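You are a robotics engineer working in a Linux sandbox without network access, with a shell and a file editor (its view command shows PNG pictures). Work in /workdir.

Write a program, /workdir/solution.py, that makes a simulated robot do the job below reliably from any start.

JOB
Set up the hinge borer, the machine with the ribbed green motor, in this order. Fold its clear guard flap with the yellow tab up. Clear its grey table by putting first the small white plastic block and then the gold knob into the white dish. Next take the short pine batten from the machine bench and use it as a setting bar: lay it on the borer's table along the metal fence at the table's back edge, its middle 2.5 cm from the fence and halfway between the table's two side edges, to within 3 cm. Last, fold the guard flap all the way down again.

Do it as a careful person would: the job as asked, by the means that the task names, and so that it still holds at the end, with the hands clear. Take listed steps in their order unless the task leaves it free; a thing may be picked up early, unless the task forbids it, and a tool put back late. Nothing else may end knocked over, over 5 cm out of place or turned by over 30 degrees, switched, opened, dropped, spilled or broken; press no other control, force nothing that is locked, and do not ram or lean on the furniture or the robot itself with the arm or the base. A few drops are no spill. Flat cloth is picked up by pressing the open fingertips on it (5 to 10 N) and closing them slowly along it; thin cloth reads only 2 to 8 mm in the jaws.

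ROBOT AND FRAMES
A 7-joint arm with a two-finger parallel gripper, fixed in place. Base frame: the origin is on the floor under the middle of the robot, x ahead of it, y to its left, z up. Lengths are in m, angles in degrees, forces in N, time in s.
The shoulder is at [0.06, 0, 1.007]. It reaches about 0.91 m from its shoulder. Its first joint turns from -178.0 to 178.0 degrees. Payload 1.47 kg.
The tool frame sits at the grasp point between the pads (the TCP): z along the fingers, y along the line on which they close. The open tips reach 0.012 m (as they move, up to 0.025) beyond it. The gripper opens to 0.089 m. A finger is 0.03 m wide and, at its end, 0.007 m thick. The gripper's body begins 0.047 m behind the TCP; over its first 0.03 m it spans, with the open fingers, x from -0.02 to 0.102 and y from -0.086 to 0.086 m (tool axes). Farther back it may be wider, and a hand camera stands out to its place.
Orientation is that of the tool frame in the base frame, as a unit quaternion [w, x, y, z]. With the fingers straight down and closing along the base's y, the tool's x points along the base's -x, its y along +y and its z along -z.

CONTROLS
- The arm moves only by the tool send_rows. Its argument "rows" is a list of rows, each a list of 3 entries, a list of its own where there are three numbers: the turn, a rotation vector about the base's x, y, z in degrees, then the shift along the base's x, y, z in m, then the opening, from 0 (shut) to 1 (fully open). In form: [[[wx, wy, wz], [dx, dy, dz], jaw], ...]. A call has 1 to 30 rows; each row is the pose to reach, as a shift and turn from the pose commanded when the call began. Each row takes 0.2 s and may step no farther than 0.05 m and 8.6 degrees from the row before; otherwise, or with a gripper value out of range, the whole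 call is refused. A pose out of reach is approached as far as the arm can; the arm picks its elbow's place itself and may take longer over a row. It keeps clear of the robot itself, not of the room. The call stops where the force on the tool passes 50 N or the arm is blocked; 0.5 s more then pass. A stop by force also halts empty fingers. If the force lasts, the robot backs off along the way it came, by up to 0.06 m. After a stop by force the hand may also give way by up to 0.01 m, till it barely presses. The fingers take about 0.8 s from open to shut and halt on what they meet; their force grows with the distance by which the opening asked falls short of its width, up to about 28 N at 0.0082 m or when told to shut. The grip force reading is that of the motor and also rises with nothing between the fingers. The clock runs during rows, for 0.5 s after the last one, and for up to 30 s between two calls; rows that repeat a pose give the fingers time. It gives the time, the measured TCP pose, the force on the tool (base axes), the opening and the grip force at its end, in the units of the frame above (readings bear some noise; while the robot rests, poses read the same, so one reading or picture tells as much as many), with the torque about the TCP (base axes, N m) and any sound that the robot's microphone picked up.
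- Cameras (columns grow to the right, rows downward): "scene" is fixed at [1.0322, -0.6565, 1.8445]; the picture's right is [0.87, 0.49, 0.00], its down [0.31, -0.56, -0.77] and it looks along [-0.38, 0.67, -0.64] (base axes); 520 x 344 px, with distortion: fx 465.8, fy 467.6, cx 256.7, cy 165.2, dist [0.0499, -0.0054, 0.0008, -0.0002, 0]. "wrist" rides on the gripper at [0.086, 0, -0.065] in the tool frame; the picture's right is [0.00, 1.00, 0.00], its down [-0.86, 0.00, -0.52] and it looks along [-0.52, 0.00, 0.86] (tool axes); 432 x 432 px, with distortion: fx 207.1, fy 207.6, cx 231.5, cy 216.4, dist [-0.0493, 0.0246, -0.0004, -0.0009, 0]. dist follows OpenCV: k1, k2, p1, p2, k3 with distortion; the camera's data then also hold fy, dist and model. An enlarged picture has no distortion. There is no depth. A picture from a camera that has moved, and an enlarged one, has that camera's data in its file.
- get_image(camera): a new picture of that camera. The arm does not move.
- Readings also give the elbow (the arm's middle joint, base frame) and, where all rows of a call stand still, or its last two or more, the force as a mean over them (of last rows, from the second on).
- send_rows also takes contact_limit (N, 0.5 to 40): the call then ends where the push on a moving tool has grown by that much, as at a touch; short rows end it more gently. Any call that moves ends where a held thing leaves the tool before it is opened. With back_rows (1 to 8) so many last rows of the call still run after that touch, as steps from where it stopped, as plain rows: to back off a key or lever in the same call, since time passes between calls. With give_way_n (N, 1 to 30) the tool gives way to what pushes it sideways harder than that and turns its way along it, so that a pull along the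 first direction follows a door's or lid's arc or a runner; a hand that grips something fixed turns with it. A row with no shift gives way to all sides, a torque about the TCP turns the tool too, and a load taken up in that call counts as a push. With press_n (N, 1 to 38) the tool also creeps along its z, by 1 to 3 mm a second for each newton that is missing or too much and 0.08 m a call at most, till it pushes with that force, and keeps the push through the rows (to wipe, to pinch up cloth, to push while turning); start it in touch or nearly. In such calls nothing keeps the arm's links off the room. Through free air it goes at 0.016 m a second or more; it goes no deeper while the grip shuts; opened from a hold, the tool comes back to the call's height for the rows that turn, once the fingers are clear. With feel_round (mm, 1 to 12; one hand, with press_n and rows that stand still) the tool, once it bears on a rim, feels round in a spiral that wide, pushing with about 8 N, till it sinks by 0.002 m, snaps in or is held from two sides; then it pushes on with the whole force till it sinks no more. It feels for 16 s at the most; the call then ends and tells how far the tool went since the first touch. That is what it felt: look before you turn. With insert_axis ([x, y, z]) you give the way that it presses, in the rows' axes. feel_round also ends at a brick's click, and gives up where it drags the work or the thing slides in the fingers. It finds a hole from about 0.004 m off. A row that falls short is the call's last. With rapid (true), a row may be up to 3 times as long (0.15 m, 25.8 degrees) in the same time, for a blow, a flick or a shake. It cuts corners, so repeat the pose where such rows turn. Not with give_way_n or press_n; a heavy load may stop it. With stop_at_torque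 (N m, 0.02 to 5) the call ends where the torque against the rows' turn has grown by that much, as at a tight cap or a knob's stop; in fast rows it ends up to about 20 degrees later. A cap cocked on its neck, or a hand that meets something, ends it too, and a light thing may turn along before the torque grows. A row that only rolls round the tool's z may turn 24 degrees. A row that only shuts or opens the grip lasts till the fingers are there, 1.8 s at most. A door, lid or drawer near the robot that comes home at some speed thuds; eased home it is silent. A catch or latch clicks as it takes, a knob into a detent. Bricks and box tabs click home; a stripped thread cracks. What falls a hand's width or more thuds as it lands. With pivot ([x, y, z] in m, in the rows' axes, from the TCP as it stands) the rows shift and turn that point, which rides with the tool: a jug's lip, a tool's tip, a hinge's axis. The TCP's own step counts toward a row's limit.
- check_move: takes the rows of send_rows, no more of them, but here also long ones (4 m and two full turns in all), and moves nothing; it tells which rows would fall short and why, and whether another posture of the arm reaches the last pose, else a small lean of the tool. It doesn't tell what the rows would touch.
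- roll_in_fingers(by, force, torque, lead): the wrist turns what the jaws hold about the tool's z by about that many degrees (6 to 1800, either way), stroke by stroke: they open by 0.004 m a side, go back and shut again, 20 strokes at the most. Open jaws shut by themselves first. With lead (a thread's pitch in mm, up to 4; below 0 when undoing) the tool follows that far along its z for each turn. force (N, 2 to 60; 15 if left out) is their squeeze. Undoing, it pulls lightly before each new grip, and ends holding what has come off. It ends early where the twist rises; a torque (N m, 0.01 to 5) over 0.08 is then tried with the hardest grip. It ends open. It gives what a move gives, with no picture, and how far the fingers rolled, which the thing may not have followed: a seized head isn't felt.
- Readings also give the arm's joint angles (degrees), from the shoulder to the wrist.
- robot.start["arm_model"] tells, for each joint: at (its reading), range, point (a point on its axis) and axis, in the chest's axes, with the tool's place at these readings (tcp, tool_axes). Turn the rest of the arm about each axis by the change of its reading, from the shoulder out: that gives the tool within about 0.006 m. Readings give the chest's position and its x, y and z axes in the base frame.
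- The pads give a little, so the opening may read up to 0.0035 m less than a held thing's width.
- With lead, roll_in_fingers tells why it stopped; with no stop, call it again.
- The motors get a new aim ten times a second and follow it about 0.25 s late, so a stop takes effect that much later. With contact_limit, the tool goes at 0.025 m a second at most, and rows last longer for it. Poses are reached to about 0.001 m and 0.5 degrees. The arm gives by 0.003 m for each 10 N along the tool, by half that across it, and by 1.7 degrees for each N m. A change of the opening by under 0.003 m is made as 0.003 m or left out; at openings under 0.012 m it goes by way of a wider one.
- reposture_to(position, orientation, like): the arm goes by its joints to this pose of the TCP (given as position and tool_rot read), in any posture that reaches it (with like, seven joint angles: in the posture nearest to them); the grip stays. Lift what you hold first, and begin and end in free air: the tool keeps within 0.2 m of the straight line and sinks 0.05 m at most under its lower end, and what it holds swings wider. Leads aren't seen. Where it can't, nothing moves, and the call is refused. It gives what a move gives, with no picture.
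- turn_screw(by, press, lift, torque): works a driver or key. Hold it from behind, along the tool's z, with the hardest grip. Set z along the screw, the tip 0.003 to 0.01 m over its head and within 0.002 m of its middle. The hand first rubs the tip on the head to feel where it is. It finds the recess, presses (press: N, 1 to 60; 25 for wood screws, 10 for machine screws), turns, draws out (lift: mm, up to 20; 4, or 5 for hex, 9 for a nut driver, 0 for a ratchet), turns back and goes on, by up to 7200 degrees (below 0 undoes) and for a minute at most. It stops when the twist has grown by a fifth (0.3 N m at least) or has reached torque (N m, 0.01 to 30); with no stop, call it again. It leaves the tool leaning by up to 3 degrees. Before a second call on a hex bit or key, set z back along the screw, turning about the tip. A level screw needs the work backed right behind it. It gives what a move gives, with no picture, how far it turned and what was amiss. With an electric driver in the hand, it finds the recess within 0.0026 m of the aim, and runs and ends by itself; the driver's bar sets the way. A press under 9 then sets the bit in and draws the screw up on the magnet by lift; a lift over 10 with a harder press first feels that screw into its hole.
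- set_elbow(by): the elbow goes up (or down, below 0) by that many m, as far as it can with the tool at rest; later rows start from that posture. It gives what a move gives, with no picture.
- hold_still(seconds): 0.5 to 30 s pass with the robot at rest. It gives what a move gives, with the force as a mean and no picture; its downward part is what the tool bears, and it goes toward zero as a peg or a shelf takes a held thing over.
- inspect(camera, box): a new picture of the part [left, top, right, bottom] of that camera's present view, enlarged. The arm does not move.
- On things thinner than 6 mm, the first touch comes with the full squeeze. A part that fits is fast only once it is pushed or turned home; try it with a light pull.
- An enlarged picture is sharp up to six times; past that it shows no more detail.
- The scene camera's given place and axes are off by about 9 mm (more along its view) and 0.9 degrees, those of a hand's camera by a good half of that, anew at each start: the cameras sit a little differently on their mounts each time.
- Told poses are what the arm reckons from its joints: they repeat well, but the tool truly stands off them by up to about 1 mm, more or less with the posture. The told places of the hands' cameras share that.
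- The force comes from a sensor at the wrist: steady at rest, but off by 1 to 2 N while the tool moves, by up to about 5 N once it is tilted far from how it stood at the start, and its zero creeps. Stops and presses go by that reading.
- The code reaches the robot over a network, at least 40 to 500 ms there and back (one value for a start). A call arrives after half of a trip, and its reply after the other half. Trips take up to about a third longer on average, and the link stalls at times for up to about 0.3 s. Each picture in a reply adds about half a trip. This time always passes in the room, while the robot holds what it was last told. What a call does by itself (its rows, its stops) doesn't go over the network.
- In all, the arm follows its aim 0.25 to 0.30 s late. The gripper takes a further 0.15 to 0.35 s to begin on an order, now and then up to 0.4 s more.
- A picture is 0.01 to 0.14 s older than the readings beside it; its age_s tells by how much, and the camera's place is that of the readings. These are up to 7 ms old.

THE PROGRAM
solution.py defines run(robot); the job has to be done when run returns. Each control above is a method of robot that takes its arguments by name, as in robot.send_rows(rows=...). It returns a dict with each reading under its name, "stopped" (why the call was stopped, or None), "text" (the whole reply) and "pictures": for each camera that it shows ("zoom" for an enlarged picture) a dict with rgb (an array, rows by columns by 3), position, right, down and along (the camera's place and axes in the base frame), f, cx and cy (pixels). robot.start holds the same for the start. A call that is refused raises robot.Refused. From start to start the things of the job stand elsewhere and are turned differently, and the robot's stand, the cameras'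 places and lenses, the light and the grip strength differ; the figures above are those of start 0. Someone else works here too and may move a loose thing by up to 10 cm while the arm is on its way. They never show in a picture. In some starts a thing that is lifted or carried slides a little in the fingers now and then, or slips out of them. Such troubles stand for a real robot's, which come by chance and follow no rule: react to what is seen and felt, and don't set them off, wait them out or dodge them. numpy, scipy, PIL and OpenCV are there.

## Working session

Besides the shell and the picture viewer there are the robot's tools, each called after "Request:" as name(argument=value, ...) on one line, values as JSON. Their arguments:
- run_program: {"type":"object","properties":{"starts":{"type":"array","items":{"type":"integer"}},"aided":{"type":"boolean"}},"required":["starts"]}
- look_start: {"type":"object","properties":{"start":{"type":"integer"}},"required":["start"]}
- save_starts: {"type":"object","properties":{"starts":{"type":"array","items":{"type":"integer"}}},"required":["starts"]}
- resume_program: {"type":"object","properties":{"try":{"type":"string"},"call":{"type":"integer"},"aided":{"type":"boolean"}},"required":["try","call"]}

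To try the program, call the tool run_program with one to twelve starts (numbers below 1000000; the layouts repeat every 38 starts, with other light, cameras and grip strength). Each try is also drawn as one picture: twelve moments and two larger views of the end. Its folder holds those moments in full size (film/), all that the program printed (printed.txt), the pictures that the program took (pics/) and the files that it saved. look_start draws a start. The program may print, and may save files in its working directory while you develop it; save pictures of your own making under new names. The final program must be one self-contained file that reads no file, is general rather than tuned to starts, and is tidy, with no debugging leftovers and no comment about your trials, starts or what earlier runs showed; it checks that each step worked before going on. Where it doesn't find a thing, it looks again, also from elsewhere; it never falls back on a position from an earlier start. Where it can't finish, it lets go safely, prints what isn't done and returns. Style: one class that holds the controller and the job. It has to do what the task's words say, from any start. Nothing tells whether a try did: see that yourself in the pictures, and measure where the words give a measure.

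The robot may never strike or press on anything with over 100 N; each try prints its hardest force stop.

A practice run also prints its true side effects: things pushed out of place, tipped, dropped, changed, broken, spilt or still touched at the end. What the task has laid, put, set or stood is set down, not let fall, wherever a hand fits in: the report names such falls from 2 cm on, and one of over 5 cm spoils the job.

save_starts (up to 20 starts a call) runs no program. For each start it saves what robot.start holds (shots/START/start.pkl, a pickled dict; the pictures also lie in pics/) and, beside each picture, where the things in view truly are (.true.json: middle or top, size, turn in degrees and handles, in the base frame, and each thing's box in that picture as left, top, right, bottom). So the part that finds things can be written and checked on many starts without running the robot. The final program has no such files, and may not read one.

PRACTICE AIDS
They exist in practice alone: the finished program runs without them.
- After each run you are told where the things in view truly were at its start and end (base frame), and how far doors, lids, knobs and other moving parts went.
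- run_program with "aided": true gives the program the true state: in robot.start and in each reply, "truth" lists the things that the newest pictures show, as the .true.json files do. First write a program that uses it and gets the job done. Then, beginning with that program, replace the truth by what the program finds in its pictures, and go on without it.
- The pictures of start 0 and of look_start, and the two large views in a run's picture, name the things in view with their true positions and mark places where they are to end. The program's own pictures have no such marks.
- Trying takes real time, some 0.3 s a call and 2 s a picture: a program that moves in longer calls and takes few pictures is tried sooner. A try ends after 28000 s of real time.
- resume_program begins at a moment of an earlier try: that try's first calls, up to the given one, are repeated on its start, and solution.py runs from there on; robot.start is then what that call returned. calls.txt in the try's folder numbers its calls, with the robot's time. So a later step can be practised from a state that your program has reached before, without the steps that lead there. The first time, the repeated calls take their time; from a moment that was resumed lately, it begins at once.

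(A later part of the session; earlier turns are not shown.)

```bash
cd /workdir && cat src/e_job.py
```

```text
    # ---------------------------------------------------------------- the guard

    def guard_path(self, start, end, low_pitch, high_pitch):
        """The way in to the tab, along its arc, and out. The tab turns a little between the pads."""
        arc = []
        for angle in np.linspace(start, end, int(abs(end - start) / 6) + 2):
            axes = aim(0, np.interp(angle, (0, GUARD_UP), (low_pitch, high_pitch)))
            grip = HINGE + turn("y", angle) @ (TAB_GRIP - HINGE)
            arc.append((grip - axes @ (-0.005, 0, tip_reach(0.05) - 0.006), axes))
        return [moved(arc[0], -0.035 * arc[0][1][:, 2]), *arc, moved(arc[-1], -0.035 * arc[-1][1][:, 2])]

    def fold_guard(self, goal):
        """Pinch the yellow tab by its ends and lead the guard to its stop."""
        for attempt in range(4):
            end = goal + 3 + 2 * attempt if goal else -7 - 2 * attempt
            self.set_jaws(0.072)
            plan = self.choose((abs(low - 82) / 40 + abs(high - 45) / 40,
                                lambda pitches=(low, high): (0.0, self.guard_path(self.guard, end, *pitches), None))
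                               for low in (74, 78, 82, 88) for high in (40, 45, 52))
            if not plan or not self.go_to_start(*plan[:2]):
                continue
            way_in, *arc, way_out = plan[0]
            if self.glide(arc[:1], 0.005, contact_limit=6) and abs(self.set_jaws(0.038) - 0.05) < 0.006:
                if self.glide(arc[1:-3], 0.007):
                    self.glide(arc[1:][-3:], 0.0012)
            else:
                way_out = way_in
            self.set_jaws(0.072)
            self.glide([moved(self.pose, -0.035 * way_out[1][:, 2])], 0.01)
            self.guard = self.measure_guard(goal)
            if abs(self.guard - goal) < 2.5:
                return
        raise RuntimeError("the guard is not folded " + ("up" if goal else "down"))

    # ---------------------------------------------------------------- taking things

    def half_height(self, name):
        return np.abs(self.things[name][1][2]) @ SIZES[name] / 2

    def floor_under(self, name):
        return self.things[name][0][2] - self.half_height(name)

    def ways_out(self, pose, width, **options):
        """The roomiest way in two legs from a pose into free air: (room, far pose, near pose)."""
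        back = -pose[1][:, 2]
        level = unit(back * (1, 1, 0)) if back[2] < 0.95 else -AHEAD
        firsts = [0.035 * back, 0.035 * UP] + [0.04 * level + 0.003 * UP] * int(back[2] < 0.8)
        rooms = [self.path_room([pose, moved(pose, leg)], width, **options) for leg in firsts]
        near = moved(pose, firsts[int(np.argmax(np.minimum(rooms, 0.015)))])
        best = (-1.0, None)
        for leg in (0.04 * UP, 0.05 * back, -0.06 * AHEAD + 0.02 * UP, 0.06 * level + 0.02 * UP,
                    -0.07 * AHEAD, 0.06 * LEFT + 0.02 * UP, -0.06 * LEFT + 0.02 * UP, -0.12 * AHEAD + 0.02 * UP):
            far = moved(near, leg)
            room = min(self.path_room([near, far], width, **options), 0.015,
                       self.path_room([far], width) - 0.008)
            if room > best[0] + 0.001:
                best = (room, far)
        return min(max(rooms), best[0]), best[1], near

    def grip_pose(self, point, floor, width, heading, pitch, roll, setback=0.0):
        """The pose that has a point between the pads, with their lowest corner just over the floor.

        With a setback of 0 the point lies in the pads' middle, with 1 at their far edge.
        """
        axes, tilt = aim(heading, pitch, roll), np.radians(pitch)
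        rise = point[2] - floor - 0.0025
        behind = rise * np.tan(tilt)
        before = min(rise / max(np.tan(tilt), 1e-6), 0.03 / np.cos(tilt) - behind)
        corner = point - rise * UP - (before - behind + setback * (before + behind)) / 2 * turn("z", heading)[:, 0]
        return corner + 0.015 * aim(heading, pitch)[:, 0] - tip_reach(width) * axes[:, 2], axes

    def small_grips(self, name):
        """Grips on the block or the knob: (cost, pose, width held, width to come in with)."""
        (centre, axes), floor = self.things[name], self.floor_under(name)
        point = np.array([*centre[:2], floor + 0.008])
        if name == "knob":
            lines = [(heading, 0.026, 0.0) for heading in range(-180, 180, 15)]
        else:
            lines = [(heading_of(axes) + side + skew, width, cost + abs(skew) / 12)
                     for side, width, cost in ((0, 0.042, 0), (180, 0.042, 0), (90, 0.02, 0.3), (270, 0.02, 0.3))
                     for skew in (0, -12, 12)]
        return [(cost + pitch / 70 + setback * 1.5 + (0.024 - play) * (100 if name == "knob" else 50),
                 self.grip_pose(point, floor, width, heading, pitch, roll, setback), width, width + play)
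                for (heading, width, cost), (pitch, roll), setback, play in product(
                    lines, [(0, 0), *product((12, 24, 35, 44), (0, 180)), (55, 0), (61, 0), (66, 0)],
                    (0.0, 0.3, 0.55), (0.024, 0.018, 0.014))]

    def open_grips(self, name, grips, need=0.004):
        """The grips that have room, each with the cost of being tight added."""
        places, axes = stack(grip[1] for grip in grips)
        widths = np.array([grip[2:4] for grip in grips])
        room = np.zeros(len(grips))
        for held, wide in np.unique(widths, axis=0):
            same = (widths == (held, wide)).all(1)
            room[same] = np.minimum(
                self.hand_room(places[same], axes[same], wide, close=(*TOPS, name)),
                self.hand_room(places[same], axes[same], held, close=TOPS, without=(name,)))
        return [(grip[0] + tightness(gap), *grip[1:]) for grip, gap in zip(grips, room) if gap > need]

    def ease_at(self, name, centre):
        """The cost of the easiest grip if the thing stood at another place; None if none has room there."""
        kept = self.things[name]
        self.things[name] = (centre, kept[1])
        grips = self.batten_grips() if name == "batten" else self.small_grips(name)
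        ease = min((grip[0] for grip in self.open_grips(name, grips[::2 if name == "batten" else 3])), default=None)
        self.things[name] = kept
        return ease

    def plan_small_pick(self, name, need):
        def make(pose, held, wide):
            room, far, near = self.ways_out(pose, wide, close=(*TOPS, name))
            return (tightness(room), [far, near, pose], (held, wide)) if room > need else None

        return self.choose((cost, lambda grip=grip: make(*grip))
                           for cost, *grip in self.open_grips(name, self.small_grips(name), need))

    def correction(self, name, planned):
        """Look at a thing again; give how far and how many degrees it is off where it was planned for."""
        if not self.look(name):
            return None
        centre, axes = self.things[name]
        twist = 0.0 if name in ("knob", "dish") else wrap(heading_of(axes) - heading_of(planned[1]), 180)
        return centre - planned[0], twist

    def take(self, name, path, posture, held, wide):
        """Come in by a path (far, near, grip, ...), looking on the way, and grip; tell if it holds."""
        planned, (far, near, grip) = self.things[name], path[:3]
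        self.set_jaws(wide)
        if not self.go_to_start(path, posture):
            return False
        off = self.correction(name, planned)
        if off is None or np.linalg.norm(off[0]) < 0.005:
            self.glide([near], 0.012)
            off = self.correction(name, planned)
        if off is not None and np.linalg.norm(off[0]) < 0.005 and abs(off[1]) < 6:
            swing = turn("z", off[1])
            grip = (planned[0] + off[0] + swing @ (grip[0] - planned[0]), swing @ grip[1])
            if self.path_room([grip], wide, close=(*TOPS, name)) > 0.001:
                self.glide([moved(grip, near[0] - path[2][0]), grip], 0.005, contact_limit=5)
                if np.linalg.norm(self.pose[0] - grip[0]) < 0.004:
                    if held - 0.012 < self.set_jaws(0.0) < held + 0.013:
                        (centre, axes), (place, tool) = self.things[name], self.pose
                        self.held = (name, (centre - place) @ tool * (1, 0, 1), tool.T @ axes)
                        return True
                    self.set_jaws(wide)
                self.glide([near], 0.008)
        self.glide([far], 0.012)
        return False

    def still_held(self):
        """Whether the jaws still have the load; if not, note where it was lost."""
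        if self.reading["opening"] > 0.006:
            return True
        (name, centre, axes), (place, tool) = self.held, self.pose
        self.things.pop(name, None)
        self.last_seen[name], self.held = place + tool @ centre, None
        return False

    def carry(self, path, step=0.02):
        """Take the load along a path; tell whether it got there."""
        arrived = self.glide(path, step)
        return self.still_held() and arrived

    def set_down(self, depth, force):
        """Lower the load until it rests, and open the jaws a little."""
        self.glide([moved(self.pose, -depth * UP)], 0.0025, contact_limit=force)
        if self.still_held():
            (name, centre, axes), (place, tool) = self.held, self.pose
            self.things[name] = (place + tool @ centre, turn("z", heading_of(tool @ axes)))
            self.last_seen[name], self.held = self.things[name][0], None
            self.set_jaws(self.reading["opening"] + RELEASE)

    # ---------------------------------------------------------------- pushing things

    def pusher_pose(self, axes, point, floor, direction):
        """The pose in which the shut hand hangs just over the floor, its tips' leading low corner at a point."""
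        lowest = min((corners(shape) @ axes.T)[:, 2].min() for shape in hand_boxes(0.0))
        tips = np.array(list(product((-0.015, 0.015), (-0.007, 0.007), (tip_reach(0.0),)))) @ axes.T
        tips = tips[np.argsort(tips[:, 2])[:2]]
        lead = tips[tips @ direction > (tips @ direction).max() - 0.002].mean(0)
        return (point - lead) * (1, 1, 0) + (floor + 0.0022 - lowest) * UP, axes

    def shove(self, name, strokes, force):
        """Push a thing with the shut fingers along the cheapest of the strokes (cost, poses, its new place)."""
        def make(poses, goal):
            leave = moved(poses[-1], -0.012 * unit((poses[-1][0] - poses[-2][0]) * (1, 1, 0)))
            room = self.path_room(poses, 0.0, close=TOPS, without=(name,))
            if room < LEAST_GAP:
                return None
            way_in = self.ways_out(poses[0], 0.0, close=(*TOPS, name))
            way_out = self.ways_out(leave, 0.0, close=TOPS, without=(name,))
            room = min(room, way_in[0], way_out[0])
            return (tightness(room), [*way_in[1:], *poses, leave, *way_out[:0:-1]], goal) if room > LEAST_GAP else None

        planned = self.things[name]
        self.set_jaws(0.0)
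        plan = self.choose((cost, lambda stroke=stroke: make(*stroke)) for cost, *stroke in strokes)
        if not plan or not self.go_to_start(*plan[:2]):
            return False
        far, near, start, *stroke, leave, out, free = plan[0]
        off = self.correction(name, planned)
        if off is not None and np.linalg.norm(off[0]) > 0.006:
            return True
        self.glide([near], 0.012)
        if self.glide([start], 0.005, contact_limit=5):
            done = self.glide(stroke, 0.005, contact_limit=force)
            self.last_seen[name], self.things[name] = plan[2], (plan[2], planned[1])
            if done:
                self.glide([leave, out, free], 0.012)
                return True
            self.glide([moved(self.pose, leave[0] - stroke[-1][0]), start], 0.012)
        self.glide([near, far], 0.012)
        return True

    def sweep_out(self, name):
        """Push a small thing that no grip reaches to where one does."""
        (centre, axes), floor = self.things[name], self.floor_under(name)
        strokes = []
        for side, slant, distance in product((1, -1), (0, 12), (0.05, 0.08, 0.11)):
            direction = turn("z", side * (90 + slant))[:, 0]
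            goal = centre + distance * direction
            if not self.can_slide(name, [(place + 0.002 * UP, axes) for place in (centre + 0.01 * direction, goal + 0.01 * direction)]):
                continue
            ease = self.ease_at(name, goal)
            if ease is None:
                continue
            rear = centre - direction * (0.013 if name == "knob" else np.abs(direction @ axes) @ SIZES[name] / 2)
            for (pitch, roll, cost), beyond in product(((56, 90, 0.0), (56, -90, 0.0), (65, 40 * side, 1.0)), (0.004, 0.001)):
                pose = self.pusher_pose(aim(side * slant, pitch, roll), rear + beyond * AHEAD, floor, direction)
                strokes.append((ease + cost + distance * 5 - beyond * 100,
                                [moved(pose, -0.009 * direction), moved(pose, distance * direction)], goal))
        return self.shove(name, strokes, 8)

    def drag(self, name):
        """Slide a thing to where the fingers fit round it, with the fingertips pressed on its top."""
        centre, axes = self.things[name]
        shifts = [np.array([x, y, 0.0]) for x, y in product((0.0, -0.04, -0.08, -0.12, 0.04), np.arange(-0.08, 0.081, 0.01))]
        moves = []
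        for shift in sorted(shifts, key=np.linalg.norm):
            effort = np.linalg.norm(shift) * 6
            if len(moves) >= 5 and effort + 0.3 > moves[0][0]:
                break
            slide = [(centre + 0.002 * UP + share * shift, axes) for share in (0.2, 1.1)]
            ease = self.ease_at(name, centre + shift) if effort > 0.1 and self.can_slide(name, slide) else None
            if ease is not None:
                moves = sorted([*moves, (ease + effort, shift)], key=lambda move: move[0])[:5]

        def make(shift, tool, spot):
            tips = np.vstack([corners(shape) for shape in hand_boxes(0.0)[len(HAND_PARTS):]]) @ tool.T
            lowest = tips[tips[:, 2] < tips[:, 2].min() + 0.001].mean(0)
            press = (centre + spot + self.half_height(name) * UP - lowest, tool)
            path = [moved(press, 0.05 * UP), press, moved(press, shift), moved(press, shift + 0.05 * UP)]
            room = self.path_room(path, 0.0, close=TOPS, without=(name,))
            return (tightness(room), path, None) if room > LEAST_GAP else None

        if name == "batten":
            across = axes[:, 1] * np.sign(axes[1, 1])
            tools = [(pitch / 50 + abs(along) * 30 + abs(aside) * 40, aim(heading_of(axes) + side, pitch, roll),
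                      along * axes[:, 0] + aside * across)
                     for side, pitch, roll, along, aside in product(
                         (0, 180), (0, 15, 28, 40), (90, -90), (0.0, -0.02, 0.02), (0.0, -0.006, -0.011, 0.006))]
        else:
            tools = [(pitch / 40 + abs(heading) / 200 - back * 60, aim(heading, pitch, roll), back * AHEAD)
                     for heading, pitch, roll, back in product(
                         range(-90, 91, 30), (0, 15, 28, 40, 52), (0, 90, -90, 180), (0.0, -0.004))]
        self.set_jaws(0.0)
        plan = self.choose((cost + more, lambda way=(shift, tool, spot): make(*way))
                           for cost, shift in moves for more, tool, spot in tools)
        if not plan or not self.go_to_start(*plan[:2]):
            return False
        off = self.correction(name, (centre, axes))
        if off is None or np.linalg.norm(off[0]) > 0.006:
            return True
        _, press, end, _ = (moved(pose, off[0]) for pose in plan[0])
        self.glide([moved(press, 0.008 * UP)], 0.012)
        if not self.glide([moved(press, -0.006 * UP)], 0.002, contact_limit=3):
            down = moved(self.pose, -0.003 * UP)
            self.glide([down, down, moved(down, end[0] - press[0])], 0.004)
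            self.last_seen[name] = centre + end[0] - press[0]
        self.glide([moved(self.pose, 0.05 * UP)], 0.012)
        return True

    def can_slide(self, name, slide):
        """Whether a thing can slide between two poses without meeting another or leaving its top."""
        places, axes = sample_path(slide)
        world = stack(self.obstacles((name, "bench")).values())
        half = np.array(SIZES[name]) * ((0.35, 0.35, 0.5) if name == "knob" else 0.5)
        one, other = np.indices((len(places), len(world[0]))).reshape(2, -1)
        gaps = box_gaps((places[one], axes[one], np.tile(half, (len(one), 1))), tuple(item[other] for item in world))
        return gaps.min() > 0.001 and top_at(places[-1], 0.02) == top_at(places[0], 0.0)

    # ---------------------------------------------------------------- the block and the knob

    def in_dish(self, name):
        return (np.linalg.norm((self.things[name][0] - self.things["dish"][0])[:2]) < 0.042
                and self.things[name][0][2] < BENCH_Z + 0.04)

    def dish_turns(self):
        """Orientations in which the hand might come to the dish, the most natural first."""
        place, tool = self.pose
        before, after = heading_to(self.shoulder, place), heading_to(self.shoulder, self.things["dish"][0])
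        pitch = np.degrees(np.arccos(np.clip(-tool[2, 2], -1, 1)))
        level = unit(np.cross(-UP, tool[:, 2]))
        turns = []
        for swing, upright, lean in product(range(-180, 180, 20), {0, 15 * (pitch // 30), 15 * (pitch // 15)}, (0, 15, 30)):
            final = (turn("z", after) @ turn("y", -lean) @ turn("z", swing - before)
                     @ Rotation.from_rotvec(-upright * level, degrees=True).as_matrix() @ tool)
            turns.append((abs(swing) / 100 + (upright + lean > 0) * 0.7 + (upright + lean) / 40, final))
        return sorted(turns, key=lambda option: option[0])

    def dish_path(self, final):
        """The way down to where the load hangs just over a free part of the dish's floor: (cost, path, None)."""
        (name, centre, axes), width = self.held, self.reading["opening"]
        shapes = [(centre, axes, np.array(SIZES[name]) / 2), *hand_boxes(width)[len(HAND_PARTS):]]
        lowest = min((corners(shape) @ final[2]).min() for shape in shapes)
        rest = (self.things["dish"][0] - final @ centre) * (1, 1, 0) + (DISH_FLOOR - lowest) * UP
        if name == "block":
            spots = [side * 0.012 * unit(np.cross((final @ axes)[:, 1], UP)) for side in (1, -1)]
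        else:
            spots = [radius * turn("z", angle)[:, 0] for radius in (0.017, 0.021) for angle in range(0, 360, 20)]
        offsets = np.array([spot + height * UP for spot, height in product(spots, (0.006, 0.010, 0.014, 0.018))])
        near = {"load": self.held, "close": (*TOPS, "dish")}
        room = self.hand_room(rest + offsets, np.tile(final, (len(offsets), 1, 1)), width + RELEASE, **near)
        costs = offsets[:, 2] * 150 + [tightness(2 * gap) if gap > LEAST_GAP else np.inf for gap in room]
        pose = (rest + offsets[np.argmin(costs)], final)
        path = [moved(pose, 0.045 * UP), pose]
        return (costs.min(), path, None) if costs.min() < np.inf and self.path_room(path, width, **near) > LEAST_GAP else None

    def carry_to_dish(self):
        """Bring the load over the dish, low and straight if the arm allows; give the pose to let it down to."""
        width, here, turns = self.reading["opening"], self.pose, self.dish_turns()
        need = min(0.012, self.path_room([here], width, load=self.held) - 0.001)
        best = (np.inf,)
        for cost, final in turns:
            made = cost + 1.0 < best[0] and self.dish_path(final)
            if made and cost + made[0] < best[0]:
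                over, pose = made[1]
                height = max(here[0][2], pose[0][2] + TABLE_Z - DISH_FLOOR + 0.025)
                high = (np.array([*pose[0][:2], height]), final)
                lane = (np.array([min(here[0][0], -0.11), here[0][1], height]), here[1])
                routes = [[high, over], [lane, high, over], [lane, (high[0] * (0, 1, 1) - 0.15 * AHEAD, final), over]]
                for route in [[over]] * int(np.linalg.norm(here[0] - over[0]) < 0.12) + routes:
                    if self.path_room([here, *route], width, load=self.held) > need and self.can_glide([*route, pose]):
                        best = (cost + made[0], route, pose)
                        break
        if best[0] < np.inf:
            return best[2] if self.carry(best[1]) else None
        plan = self.choose((cost, lambda final=final: self.dish_path(final)) for cost, final in turns)
        return plan[0][1] if plan and self.travel(plan[1]) and self.still_held() else None

    def put_down_in_dish(self):
        """Carry the load to the dish, make sure that the dish is still there, and set it down."""
        for _ in range(5):
            planned = self.things["dish"]
            pose = self.carry_to_dish()
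            if not self.held:
                return
            off = self.correction("dish", planned) if pose else None
            if off is None:
                self.find("dish")
            elif np.linalg.norm(off[0]) < 0.008:
                if self.carry([moved(pose, off[0] + 0.004 * UP)], 0.01):
                    self.set_down(0.02, 3)
                    self.glide([moved(self.pose, 0.02 * UP), moved(self.pose, 0.07 * UP)], 0.012)
            if not self.held:
                return
        raise RuntimeError("the dish cannot be reached")

    def put_in_dish(self, name):
        self.find(name)
        for _ in range(12):
            if self.in_dish(name):
                break
            plan = self.plan_small_pick(name, 0.004)
            if not plan and not self.sweep_out(name) and not self.drag(name):
                plan = self.plan_small_pick(name, 0.001)
            if plan and self.take(name, plan[0], plan[1], *plan[2]):
                far, near, grip = plan[0]
                if self.carry([moved(self.pose, 0.003 * UP), near, far], 0.008) or self.held:
                    self.put_down_in_dish()
            self.find(name)
        if not self.in_dish(name):
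            raise RuntimeError(f"the {name} is not in the dish")

    # ---------------------------------------------------------------- the batten

    def batten_grips(self):
        """Grips across the batten: (cost, pose, width held, width to come in with).

        A hand that leans to the side rolls the batten a little as it shuts.
        """
        (centre, axes), floor = self.things["batten"], self.floor_under("batten")
        grips = []
        for side, (pitch, roll), wide, depth, lean in product(
                (0, 180), [(0, 0), *product((15, 28), (0, 180)), (40, 0), (52, 0)], (0.062, 0.048), (0.023, 0.017), (0, -10, 10, -20, 20)):
            place, tool = self.grip_pose(centre + 0.003 * UP, floor + 0.0255 - depth, 0.034, heading_of(axes) + side, pitch, roll)
            tilt = Rotation.from_rotvec(lean * axes[:, 0], degrees=True).as_matrix()
            grips += [(abs(offset) * 22 + pitch / 60 + (0.062 - wide) * 40 + (depth < 0.02) * 0.4 + abs(lean) / 12,
                       (centre + tilt @ (place - centre) + offset * axes[:, 0], tilt @ tool), 0.034, wide)
                      for offset in np.linspace(-0.1, 0.1, 11)]
        return grips

    def batten_route(self, grip):
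        """Ways for the gripped batten to the front of the borer's table, as paths of the tool."""
        centre, axes = self.things["batten"]
        high = TABLE_Z + 0.018 + SIZES["batten"][2] / 2

        def tool(x, y, z, swing=0.0):
            return np.array([x, y, z]) + turn("z", swing) @ (grip[0] - centre), turn("z", swing) @ grip[1]

        first = wrap(90 - heading_of(axes), 180)
        swings = (first, first - 180 * np.sign(first)) if abs(first) > 45 else (first,)
        for x, (back, lane), swing in product((-0.115, -0.14), ((0, None), (0, -0.37), (0.05, -0.37), (0.12, -0.37)), swings):
            x0, y0 = max(centre[0] - back, min(centre[0], x)), centre[1] if lane is None else lane
            yield [tool(*centre[:2], centre[2] + 0.005), tool(x0, y0, centre[2] + 0.008), tool(x0, y0, high),
                   tool(min(x0, x), y0, high), tool(x, 0.0, high, swing), tool(x, 0.0, high - 0.012, swing)]

    def plan_batten_pick(self):
        centre, axes = self.things["batten"]

        def make(pose, held, wide):
            room, far, near = self.ways_out(pose, wide, close=(*TOPS, "batten"))
            load = ("batten", (centre - pose[0]) @ pose[1], pose[1].T @ axes)
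            best = None
            for route in self.batten_route(pose) if room > LEAST_GAP else ():
                gap = min(room, self.path_room(route, held, load=load, close=TOPS))
                if gap > LEAST_GAP and (not best or tightness(gap) < best[0] - 0.2):
                    path = [far, near, pose, *route, moved(route[-1], 0.06 * UP)]
                    if self.plan_posture(path):
                        best = (tightness(gap), path, (held, wide))
                        if best[0] < 0.2:
                            break
            return best

        return self.choose((cost, lambda grip=grip: make(*grip))
                           for cost, *grip in self.open_grips("batten", self.batten_grips(), 0.003))

    def move_batten_to_table(self, plan):
        if not self.take("batten", plan[0], plan[1], *plan[2]):
            return
        planned, *route, _ = plan[0][2:]
        place, tool = self.pose
        route = [moved(pose, (place - planned[0]) * (1, 1, 0)) for pose in route[:3]] + route[3:]
        if self.carry(route[:3], 0.01) and self.carry(route[3:], 0.02) or self.held:
            self.set_down(0.12, 7)
        _, far, near = self.ways_out(self.pose, self.reading["opening"], close=TOPS, without=("batten",))
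        self.glide([near, far], 0.012)

    def push_batten(self):
        """Slide the batten, which lies along the fence's direction, back to its place."""
        centre, _ = self.things["batten"]
        stations = np.linspace(centre[0] - 0.018, BATTEN_GOAL[0], 6)
        strokes = []
        for first, last, roll in product((52, 42, 30, 18, 8), (54, 50), (90, -90)):
            pitches = np.interp(stations, (-0.13, 0.02), (first, last))
            faces = stations - SIZES["batten"][1] / 2 - 0.014 * np.cos(np.radians(pitches))
            strokes.append(((52 - first) / 30 + (54 - last) / 20,
                            [self.pusher_pose(aim(0, pitch, roll), np.array([x, centre[1], 0.0]), TABLE_Z, AHEAD)
                             for x, pitch in zip(faces, pitches)], np.array([BATTEN_GOAL[0], *centre[1:]])))
        return self.shove("batten", strokes, 9)

    def lay_batten(self):
        self.find("batten")
        for _ in range(12):
            centre, axes = self.things["batten"]
            skew, off = abs(wrap(heading_of(axes) - 90, 180)), centre[:2] - BATTEN_GOAL
            on_table = centre[2] > TABLE_Z
            if on_table and skew < 4 and abs(off[0]) < 0.01 and abs(off[1]) < 0.02:
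                return
            if on_table and abs(off[1]) < (0.012 if centre[0] < -0.06 else 0.02) and skew < (6 if centre[0] < -0.06 else 25):
                self.push_batten()
            else:
                plan = self.plan_batten_pick()
                if plan:
                    self.move_batten_to_table(plan)
                else:
                    self.drag("batten")
            self.find("batten")
        raise RuntimeError("the batten does not lie along the fence")

    # ---------------------------------------------------------------- the job

    def run(self):
        self.survey()
        self.fold_guard(GUARD_UP)
        self.put_in_dish("block")
        self.put_in_dish("knob")
        self.lay_batten()
        self.fold_guard(0.0)
```

```bash
cd /workdir && for f in dev/mk.sh dev/aid.py dev/dbg.py dev/edit.py dev/pc.py dev/t2.py dev/ds.py dev/t5.py dev/show.py dev/fake.py; do echo "=== $f"; cat $f; done
```

```text
=== dev/mk.sh
cd /workdir; (cat src/a_head.py; echo; echo; cat src/c_motion.py; echo; cat src/d_view.py; echo; cat src/e_job.py dev/dbg.py dev/aid.py) > solution.py
=== dev/aid.py


class Aided(BorerSetup):
    def sync(self, names=None):
        for k, v in self.robot.true_things().items():
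            if (names is None or k in names) and not (self.held and self.held[0] == k): self.things[k] = v
    def snap(self, scene=False):
        r = self.robot.get_image(camera='wrist'); seen = {t['name'] for t in r['truth']}
        if scene: seen |= {t['name'] for t in self.robot.get_image(camera='scene')['truth']}
        return seen
    def survey(self):
        self.origin, self.axes = self.robot.true_frame(); self.sync()
        self.margin = 0.03
        for target, rolls, side in (((-0.02, -0.40, 0.89), (180,), 0), ((-0.02, -0.05, 0.94), (180,), 0), ((0.0, 0.1, 0.94), (0,), -20), ((0.0, -0.15, 0.94), (0,), 20)):
            self.robot.out('VIEW', self.go_to_view(np.array(target), 0.36, 25, side, rolls), desc(self.pose)); self.snap(); self.margin = 0.01
        self.margin = 0.0
    def measure_guard(self, goal):
        self.snap(True); g = self.robot.truth['hinge borer guard']['now']; print('GUARD', g); return g
    def look(self, name):
        self.snap(); self.sync([name]); return True
    def find(self, name):
        if name == 'batten' or name not in self.last_seen: self.go_to_view(self.last_seen.get(name, self.things[name][0]), 0.3)
        self.snap(True); self.sync()
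        full = dict(block='corner block', knob='door knob', dish='trinket dish', batten='pine batten')[name]
        print('FIND', name, self.things[name][0], round(heading_of(self.things[name][1])), 'tilt', self.robot.truth[full]['tilt'])
    def take(self, name, path, *a):
        print('TAKE', name, desc(path[2]), a[1:]); r = super().take(name, path, *a); print('TOOK', r); return r
def desc(pose):
    p,R=pose;z=R[:,2];pit=np.degrees(np.arccos(np.clip(-z[2],-1,1)));h=np.degrees(np.arctan2(z[1],z[0])) if pit>1 else heading_of(R)
    roll=heading_of(aim(h,pit).T@R);return f'h{h:.0f}/p{pit:.0f}/r{roll:.0f}'
def run(robot):
    s = Spy(robot); j = Aided(s); s.job = j
    try: j.run(); print('DONE')
    except RuntimeError as e: print('FAILED', e)
    finally: s.save()
=== dev/dbg.py


# ---- development wrapper (not part of the solution) ----
import pickle, time
np.set_printoptions(precision=4, suppress=True, linewidth=200)
class Spy:
    def __init__(s, robot, verbose=True):
        s.r = robot; s.start = robot.start; s.Refused = robot.Refused; s.job = None; s.n = 0; s.truth = {}; s.pics = []; s.verbose = verbose
        s.eat(robot.start); s.f = open('moves.txt', 'w')
    def out(s, *a): print(*a, file=s.f, flush=True)
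    def eat(s, r):
        for t in r.get('truth') or []: s.truth[t['name']] = t
    def __getattr__(s, name):
        f = getattr(s.r, name)
        def g(**kw):
            s.n += 1
            try: r = f(**kw)
            except s.Refused as e:
                print(s.n, name, 'REFUSED', e); raise
            s.eat(r); j = s.job
            if name in ('get_image', 'inspect'):
                P = dict(r['pictures']['zoom' if name == 'inspect' else kw['camera']], cam=kw['camera'], n=s.n, truth=r.get('truth'), reading={k: v for k, v in j.reading.items() if k not in ('pictures', 'text', 'truth')}, guard=j.guard, held=j.held, o=j.origin, Rm=j.axes, mount=j.mount.copy(), things=dict(j.things), alltruth=dict(s.truth), width=j.width)
                s.pics.append(P)
            elif 'position' in r and s.verbose:
                old = j.reading; j.reading = r; p, R = j.pose; j.reading = old
                extra = {k: v for k, v in kw.items() if k not in ('rows', 'position', 'orientation', 'like')}
                dq = np.abs(np.array(kw['like']) - r['joint angles']).max().round(1) if 'like' in kw else ''
                snd = [l for l in r['text'].split('\n') if l.split(':')[0] not in ('time','position','tool_rot','contact_force','moment','opening','grasp_force','joint angles','elbow','chest position','chest axes','joints allow a turn about the tool\'s z of','stopped')]
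                s.out(s.n, name[:4], f"t{r['time']:.0f}", p, 'z', R[:, 2].round(2), 'F', (np.array(r['contact_force']) @ j.axes).round(1), 'op', r['opening'], r['grasp_force'], 'q', np.round(r['joint angles']).astype(int).tolist(), dq, extra or '', (r['stopped'] or '')[:60], [l for l in snd if not l.startswith(('stopped','mean force'))] or '')
            return r
        return g
    def true_frame(s):
        tb = s.truth['hinge borer table']
        return np.array([*tb['top'][:2], 0.]), turn('z', tb['yaw'] + 90)
    def true_things(s):
        j = s.job; out = {}
        for n, k in (('corner block', 'block'), ('door knob', 'knob'), ('trinket dish', 'dish'), ('pine batten', 'batten')):
            if n in s.truth:
                t = s.truth[n]; out[k] = ((np.array(t['centre']) - j.origin) @ j.axes, j.axes.T @ turn('z', t['yaw']))
        return out
    def save(s): pickle.dump(s.pics, open('log.pkl', 'wb'))
def aided(robot):
    s = Spy(robot); j = BorerSetup(s); s.job = j
    j.origin, j.axes = s.true_frame(); j.things = s.true_things()
    return s, j

def to(j, path):
    pl = j.plan_posture(path)
    if pl is None: print('NO PLAN', path[0][0]); return False
    ok = j.travel(pl[0])
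    if not ok: print('NO TRAVEL')
    return ok
def touch(j, d, L, tag):
    p, R = j.pose; j.glide([(p + L * np.array(d, float), R)], 0.0012, contact_limit=2.5); pp = j.pose[0]
    print('==TOUCH', tag, pp, bool(j.reading['stopped']), 'model', {k: round(float(v), 4) for k, v in j.gaps(hand_boxes(j.reading['opening']), pp[None], j.pose[1][None]).items() if v < .012})
    j.glide([(p, R)], 0.005)
=== dev/edit.py
import re
class F:
    def __init__(s,p): s.p=p;s.s=open(p).read()
    def __enter__(s): return s
    def __exit__(s,*a):
        if a[0] is None: open(s.p,'w').write(s.s)
    def rep(s,a,b,n=1):
        assert s.s.count(a)>=1,('missing',a);assert n is None or s.s.count(a)==n,(s.s.count(a),a);s.s=s.s.replace(a,b)
    def sub(s,name,new):
        m=re.search(r'    def '+name+r'\(.*?(?=\n    def |\n    @|\n    # -----|\n\n\ndef |\Z)',s.s,re.S);assert m,name
        s.s=s.s[:m.start()]+(new.strip('\n')+'\n' if new.strip() else '')+s.s[m.end()+(0 if new.strip() else 1):]
    def fun(s,name,new):
        m=re.search(r'\ndef '+name+r'\(.*?(?=\n\n\n|\n*\Z)',s.s,re.S);assert m,name
        s.s=s.s[:m.start()]+('\n'+new.strip('\n') if new.strip() else '')+s.s[m.end()+(0 if new.strip() else 2):]
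=== dev/pc.py
"""offline perception harness"""
import sys,json,pickle,time,glob,numpy as np
src=''.join(open(f'src/{n}.py').read()+'\n\n' for n in ('a_head','b_see','c_motion','d_view','e_job'))
open('/tmp/sol_pc.py','w').write(src)
exec(compile(src,'/tmp/sol_pc.py','exec'))
from sheet import sheet
np.set_printoptions(precision=2,suppress=True,linewidth=200)
FULL=dict(block='corner block',knob='door knob',dish='trinket dish',batten='pine batten')
class R:
    def __init__(s,start): s.start=start
S0=pickle.load(open('shots/0/start.pkl','rb'))
def job(): return BorerSetup(R(S0))
def shot(i):
    s=pickle.load(open(f'shots/{i}/start.pkl','rb'));T={}
    for c in ('scene','wrist'):
        for t in json.load(open(f'shots/{i}/pics/000_{c}.true.json'))['things']: T.setdefault(t['name'],t)
    return s,T
def frame(T):
    tb=T['hinge borer table'];return np.array([*tb['top'][:2],0.]),turn('z',tb['yaw']+90)
def runs(pat='runs/01[12]*'): return sorted(glob.glob(pat+'/log.pkl'))
def load(f): return pickle.load(open(f,'rb'))
def frame_err(j,o,Rm): return np.r_[((j.origin-o)@Rm)[:2]*1e3,wrap(heading_of(j.axes)-heading_of(Rm))]
def rgb(view):
    M=np.linalg.inv(np.float32([[1 / 3, 1, -0.5], [1 / 3, 0, 1], [1 / 3, -1, -0.5]]))
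    return np.clip(np.exp(view.image@M)-12,0,255).astype(np.uint8)[:,:,::-1].copy()
def dots(im,px,sc,col,r=1):
    for u in px: cv2.circle(im,tuple(np.round(((u+.5)*sc-.5)*16).clip(-1e5,1e5).astype(int).tolist()),int(r*16),col,-1,cv2.LINE_AA,4)
=== dev/t2.py
from pc import *
def views(j,Ps):
    V=[]
    for P in Ps:
        j.reading=P['reading'];j.held=P['held'];o,a=j.origin,j.axes;V.append(j.view_of(P,P['cam']=='wrist'))
    return V
def one(f):
    L=load(f);out=[f.split('/')[1]];Ps=[P for P in L if P['n']>0 and P['cam']=='wrist']
    rng=np.random.default_rng(1)
    for k in range(3):
        j=job();o,Rm=L[0]['o'],L[0]['Rm'];d=rng.choice([-1,1],3)*(k>0);j.origin=o+Rm@(d[0]*.03,d[1]*.035,0);j.axes=Rm@turn('z',d[2]*2.5)
        t=time.time();q=j.measure_borer(views(j,Ps[:4]))
        out+=[frame_err(j,o,Rm),round(q,2)]
        if k==0: m=j.mount.copy();keep=(j.origin,j.axes,m)
    return out+[np.degrees(m[:3]),m[3:]*1e3,round(time.time()-t,1)],keep
if __name__=='__main__':
    from multiprocessing import Pool
    C={}
    with Pool(2) as p:
        for f,(r,keep) in zip(runs(),p.imap(one,runs())): print(*r);C[f]=keep
    pickle.dump(C,open('dev/calib.pkl','wb'))
=== dev/ds.py
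"""dataset of calibrated wrist views with the true poses of the things"""
from t2 import *
def dataset(pat='runs/01[12]*'):
    C=load('dev/calib.pkl')
    for f in runs(pat):
        L=load(f);j=job();j.origin,j.axes,j.mount=C[f]
        for P in L:
            if P['cam']!='wrist' or P['n']==0: continue
            j.reading=P['reading'];j.held=P['held'];j.guard=P['guard']
            T={t['name']:t for t in P['truth']}
            if 'hinge borer guard' in T: j.guard=T['hinge borer guard']['now']
            tr={k:((np.array(T[n]['centre'])-j.origin)@j.axes,j.axes.T@turn('z',T[n]['yaw'])) for k,n in FULL.items() if n in T and not(j.held and j.held[0]==k)}
            j.things={k:((np.array(P['alltruth'][n]['centre'])-j.origin)@j.axes,j.axes.T@turn('z',P['alltruth'][n]['yaw'])) for k,n in FULL.items() if n in P['alltruth']}
            yield f.split('/')[1][4:],P,j,tr
def crop(v,name,pose,size=240,col=(255,0,255),extra=None,creases=None):
    _,_,sp,px,_,n=contour(v,OUTLINES[name],pose[0][None],pose[1][None],name in('block','batten') if creases is None else creases)
    seen=np.ones(len(px),bool)
    if not len(px): return np.zeros((size,size,3),np.uint8)
    c=(px.max(0)+px.min(0))/2;h=(px.max(0)-px.min(0)).max()*.7+4;sc=size/2/h
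    M=np.array([[sc,0,-(c[0]-h)*sc],[0,sc,-(c[1]-h)*sc]]);im=cv2.warpAffine(rgb(v),M,(size,size),flags=cv2.INTER_CUBIC)
    dots(im,((px-(c-h))*sc)[seen],1,col,1.2);dots(im,((px-(c-h))*sc)[~seen],1,(255,128,0),1)
    if extra: cv2.putText(im,extra,(2,12),0,.42,(0,0,255),1)
    return im
=== dev/t5.py
from ds import *
def err(k,pose,true):
    d=(pose[0]-true[0])*1e3;a=wrap(heading_of(pose[1])-heading_of(true[1]),360 if k=='block' else 180) if k in('block','batten') else 0
    return d,a
def one(f):
    V=[];out=f[5:16]
    for r,P,j,tr in dataset(f[:-8]):
        V.append(j.settle(j.view_of(P)));T=j.things
        if len(V)==4: break
    j.things={}
    for k in('dish','batten','block','knob'):
        t=time.time();pose,fit=j.search(k,V,np.array([0,-.25,0]),.65,RESTS[k][0]);d,a=err(k,pose,T[k])
        sec=max([s for p,s in j.results if np.linalg.norm(p[0]-T[k][0])>.02],default=0)
        out+=f' |{k} {d[0]:5.1f} {d[1]:5.1f} {a:4.0f} f{fit:.2f}/{sec:.2f} {time.time()-t:2.0f}s'
    return out
if __name__=='__main__':
    from multiprocessing import Pool
    with Pool(2) as p:
        for r in p.imap(one,runs()): print(r,flush=True)
=== dev/show.py
import sys;sys.path.insert(0,'dev')
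import pickle,cv2,numpy as np
from sheet import sheet
L=pickle.load(open(sys.argv[1]+'/log.pkl','rb'));ims=[]
sel=[int(a) for a in sys.argv[2:]]
for P in L:
    if P['cam']=='wrist' and (not sel or P['n'] in sel):
        im=P['rgb'][:,:,::-1].copy();cv2.putText(im,str(P['n']),(5,25),0,.8,(0,0,255),2);ims.append(im)
sheet(ims[:20],5 if len(ims)>12 else 4 if len(ims)>6 else 3,380 if len(ims)>12 else 432 if len(ims)>6 else 600)
=== dev/fake.py
"""Kinematic stand-in: checks that the planner finds a way for every layout."""
import sys,json,pickle,time,numpy as np
src=''.join(open(f'src/{n}.py').read() for n in ('a_head','c_motion','d_view','e_job'))
exec(compile(src,'sol','exec'))
open('/tmp/sol_fake.py','w').write(src)
np.set_printoptions(precision=3,suppress=True,linewidth=200)
class Fake:
    class Refused(Exception): pass
    def __init__(s,i):
        s.start=pickle.load(open(f'shots/{i}/start.pkl','rb'));s.T={}
        for c in ('scene','wrist'):
            for t in json.load(open(f'shots/{i}/pics/000_{c}.true.json'))['things']: s.T.setdefault(t['name'],t)
        s.q=np.array(s.start['joint angles']);s.w=.089;s.n=0;s.nrep=0;s.minroom=1
    def read(s,stopped=None):
        j=s.j;_,p,R,_=j.chain(s.q[None]);x,y,z,w=Rotation.from_matrix(j.axes@R[0]).as_quat()
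        return {'position':j.origin+j.axes@p[0],'tool_rot':[w,x,y,z],'joint angles':s.q.copy(),'opening':s.w,'stopped':stopped}
    def send_rows(s,rows,contact_limit=None):
        j=s.j;p0,R0=j.pose;s.n+=1;fn=sys._getframe(2).f_code.co_name
        for w,d,jaw in rows:
            p=p0+np.array(d)@j.axes;R=Rotation.from_rotvec(np.array(w)@j.axes,degrees=True).as_matrix()@R0
            q,miss=j.reach(s.q[None],p,R,3)
            if miss[0]>.003: s.log.append(f'SHORT({fn})');return s.read('short')
            s.q=q[0];s.minroom=min(s.minroom,j.arm_room(q)[0])
            if fn=='set_down' and j.held and contact_limit:
                n,c,a=j.held;cc=p+R@c;fl=DISH_FLOOR if n!='batten' else top_at(cc)
                if corners((cc,R@a,np.array(SIZES[n])/2))[:,2].min()<=fl: return s.read('touch')
            if fn=='drag' and contact_limit and d[2]<-.007: return s.read('touch')
        if len(rows)==3 and not np.any(rows[0][1]):
            s.w=jaw*.089
            if fn=='fold_guard' and jaw<.5: s.w=.05
            if fn=='take' and jaw==0: s.w=sys._getframe(2).f_locals['held']
        return s.read()
    def reposture_to(s,position,orientation,like): s.q=np.array(like);s.nrep+=1;return s.read()
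def desc(pose):
    p,R=pose;z=R[:,2];pit=np.degrees(np.arccos(np.clip(-z[2],-1,1)));h=np.degrees(np.arctan2(z[1],z[0])) if pit>1 else heading_of(R)
    roll=heading_of(aim(h,pit).T@R);return f'h{h:.0f}/p{pit:.0f}/r{roll:.0f}'
class J(BorerSetup):
    def survey(s): pass
    def measure_guard(s,g): return g
    def look(s,n): return True
    def find(s,n):
        if n in s.last_seen and n=='batten':
            c=s.last_seen[n].copy();c[2]=(TABLE_Z if c[2]>.93 else BENCH_Z)+.014;s.things[n]=(c,s.things[n][1])
    def take(s,name,path,posture,held,wide):
        off=(path[2][0]-s.things[name][0])@s.things[name][1][:,0]
        s.robot.log.append(f"{name}[{desc(path[2])} w{held*1e3:.0f}/{wide*1e3:.0f} gap{s.path_room(path[:3],wide,close=(*TOPS,name))*1e3:.0f}"+(f' off{off*1e3:.0f}]' if name=='batten' else ']'))
        return super().take(name,path,posture,held,wide)
    def set_down(s,*a):
        s.robot.log.append(f'>{desc(s.pose)}');super().set_down(*a)
    def sweep_out(s,n): 
        r=super().sweep_out(n);s.robot.log.append(f'SWEEP{r and s.things[n][0][:2]}')
        return r
    def drag(s,n): 
        super().drag(n);s.robot.log.append(f"DRAG{s.last_seen.get(n)}")
        if n not in s.last_seen: raise RuntimeError('drag')
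        s.things[n]=(s.last_seen[n],s.things[n][1]);return True
    def push_batten(s): r=super().push_batten();s.robot.log.append(f'push{r}');return r
    def travel(s,g):
        r=super().travel(g)
        if not r: s.robot.log.append('NOROUTE')
        elif s.held: s.robot.log.append('jointcarry')
        return r
def make(i,jitter=None):
    f=Fake(i);j=J(f);f.j=j;f.log=[];tb=f.T['hinge borer table'];j.origin=np.array([*tb['top'][:2],0.]);j.axes=turn('z',tb['yaw']+90)
    j.things['knob']=(np.array([0.08,.1775,.9525]),np.eye(3))
    for n,k in (('corner block','block'),('door knob','knob'),('trinket dish','dish'),('pine batten','batten')):
        if n in f.T: j.things[k]=((np.array(f.T[n]['centre'])-j.origin)@j.axes,j.axes.T@turn('z',f.T[n]['yaw']))
    return f,j
def one(i):
    f,j=make(i);t=time.time()
    try: j.run();res='ok'
    except RuntimeError as e: res='FAIL '+str(e)
    return f"{i} {res} {time.time()-t:.0f}s rep{f.nrep} room{f.minroom*1e3:.0f} "+' '.join(f.log)[:330]
if __name__=='__main__':
    from multiprocessing import Pool
    with Pool(2) as p:
        for r in p.imap(one,[int(a) for a in sys.argv[1:]] or range(38)): print(r,flush=True)
```

View /workdir/start0/pics/000_scene.png

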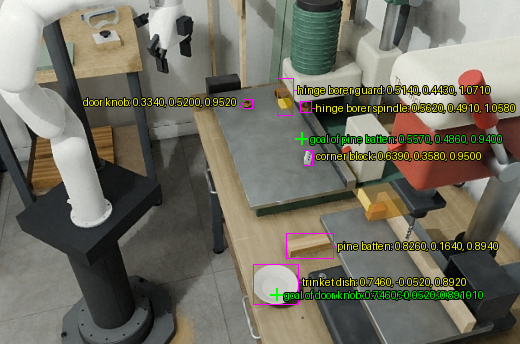

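```bash
cd /workdir && export OMP_NUM_THREADS=1 OPENBLAS_NUM_THREADS=1 && time python3 dev/t2.py
```

```text
011_start10 [-0.79 -0.69 -0.16] 0.88 [-0.78 -0.73 -0.16] 0.88 [13.76 16.12 -0.53] 0.61 [ 0.33 -0.54  0.16] [  2.73   2.51 -10.61] 0.3
011_start13 [-1.63 -0.4  -0.08] 0.84 [ 26.53 -22.9   -1.05] 0.49 [-1.62 -0.38 -0.08] 0.84 [ 0.08 -0.23 -0.43] [-2.14  5.08 -3.87] 0.3
011_start22 [ 0.35  0.7  -0.03] 0.78 [ 14.6  -11.69  -0.35] 0.59 [ 0.36  0.71 -0.03] 0.78 [ 0.24  0.22 -0.5 ] [-2.16 -1.89 -0.66] 0.3
011_start29 [-2.5   0.91 -0.08] 0.88 [ 11.92 -11.69  -0.19] 0.58 [-2.5   0.91 -0.08] 0.88 [ 0.73 -0.68  0.25] [ 4.45 11.21 -8.51] 0.3
011_start4 [-2.19  0.31  0.07] 0.85 [ 22.61 -22.96  -0.75] 0.53 [-1.47  0.82  0.14] 0.77 [-0.08 -0.22 -0.22] [ 0.07 -3.7  -0.99] 0.4
011_start5 [-0.11  1.28 -0.2 ] 0.77 [ 15.63 -30.32   1.31] 0.53 [-0.08  1.28 -0.19] 0.77 [-0.57  0.19  0.23] [-3.12 -5.76  2.8 ] 0.3
011_start8 [-0.8  -0.31 -0.2 ] 0.85 [  9.25 -13.61   0.82] 0.6 [-0.66 -0.34 -0.16] 0.87 [-0.07 -0.28  0.28] [-2.63 -0.74 -5.23] 0.3
011_start9 [-0.43  0.96  0.02] 0.87 [14.32 -8.58 -1.05] 0.61 [-0.41  0.97  0.02] 0.86 [-0.37  0.66 -0.17] [ 6.46  7.09 -5.21] 0.3
012_start38 [-0.53 -0.07 -0.07] 0.88 [ 25.18 -31.48  -1.59] 0.5 [-0.52 -0.08 -0.08] 0.88 [ 0.39 -0.19 -0.35] [ 1.91  1.74 -1.54] 0.3
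012_start39 [-0.33  0.66 -0.08] 0.83 [ 13.41 -30.34   1.34] 0.53 [-0.34  0.68 -0.08] 0.82 [ 0.4  -0.29 -0.24] [-1.    1.58  5.43] 0.3
012_start40 [ 9.4  -6.51 -0.19] 0.59 [ 24.41 -23.79   1.13] 0.42 [23.48  2.64 -0.86] 0.55 [ 6.4  -0.74  0.01] [ 2.77 38.4  38.86] 0.3
012_start41 [-0.32  0.42 -0.06] 0.85 [ 12.49 -10.46  -0.5 ] 0.59 [-0.31  0.43 -0.07] 0.85 [-0.01  0.07 -0.3 ] [2.5  3.74 3.94] 0.3
012_start44 [-0.78  0.58 -0.44] 0.81 [ 26.99 -27.69  -1.17] 0.51 [-0.81  0.61 -0.38] 0.81 [-0.88  0.53  0.4 ] [ 0.9   1.28 -1.17] 0.3
012_start45 [11.08 -4.43 -0.25] 0.52 [ 11.3  -22.84  -0.49] 0.51 [ 1.16  0.32 -0.23] 0.79 [ 8.79 -0.29  0.17] [ 6.16 44.74 38.79] 0.3
012_start49 [-1.88 -0.5  -0.14] 0.86 [ 24.13 -32.08   0.26] 0.56 [19.67 19.44 -0.99] 0.57 [ 0.6   0.24 -0.6 ] [-3.31  3.89 -9.38] 0.3
012_start50 [-1.12  0.48 -0.08] 0.84 [ 18.83 -15.64   0.26] 0.46 [12.82  5.69 -0.25] 0.65 [-0.3  -0.21  0.03] [0.43 4.63 3.91] 0.3
012_start53 [-0.89  0.79 -0.04] 0.86 [ 24.98 -31.48  -0.69] 0.54 [10.65  2.79  0.47] 0.58 [ 0.15 -0.35 -0.16] [-4.67  0.09 -7.07] 0.3
012_start54 [-1.32  0.27  0.01] 0.85 [ 5.99 -5.5   0.09] 0.61 [-1.3   0.32  0.01] 0.85 [-0.26  0.41  0.21] [-1.37  4.51 -7.5 ] 0.3
012_start55 [-0.23  0.45 -0.2 ] 0.89 [ 20.22 -32.34   0.91] 0.49 [-0.23  0.44 -0.2 ] 0.89 [-0.33 -0.49  0.25] [-2.78  1.61  3.55] 0.3
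012_start56 [-0.85  0.32 -0.03] 0.86 [-0.85  0.34 -0.04] 0.85 [-0.84  0.32 -0.03] 0.85 [ 0.17 -0.05 -0.25] [-3.79 -0.08 -1.61] 0.3
real	0m9.739s
user	0m18.352s
sys	0m0.353s
```

```bash
cd /workdir && python3 dev/show.py runs/012_start40 && cat dev/sheet.py
```

```text
import sys,cv2,numpy as np
def sheet(ims,cols,h=500,out='dev/t.png'):
    ims=[cv2.resize(i,(int(i.shape[1]*h/i.shape[0]),h),interpolation=cv2.INTER_CUBIC if i.shape[0]<h else cv2.INTER_AREA) for i in ims]
    rows=[np.hstack(ims[k:k+cols]) for k in range(0,len(ims),cols)]
    W=max(r.shape[1] for r in rows)
    cv2.imwrite(out,np.vstack([np.pad(r,((0,0),(0,W-r.shape[1]),(0,0))) for r in rows]))
if __name__=='__main__':
    sheet([cv2.imread(f) for f in sys.argv[3:]],int(sys.argv[1]),int(sys.argv[2]))
```

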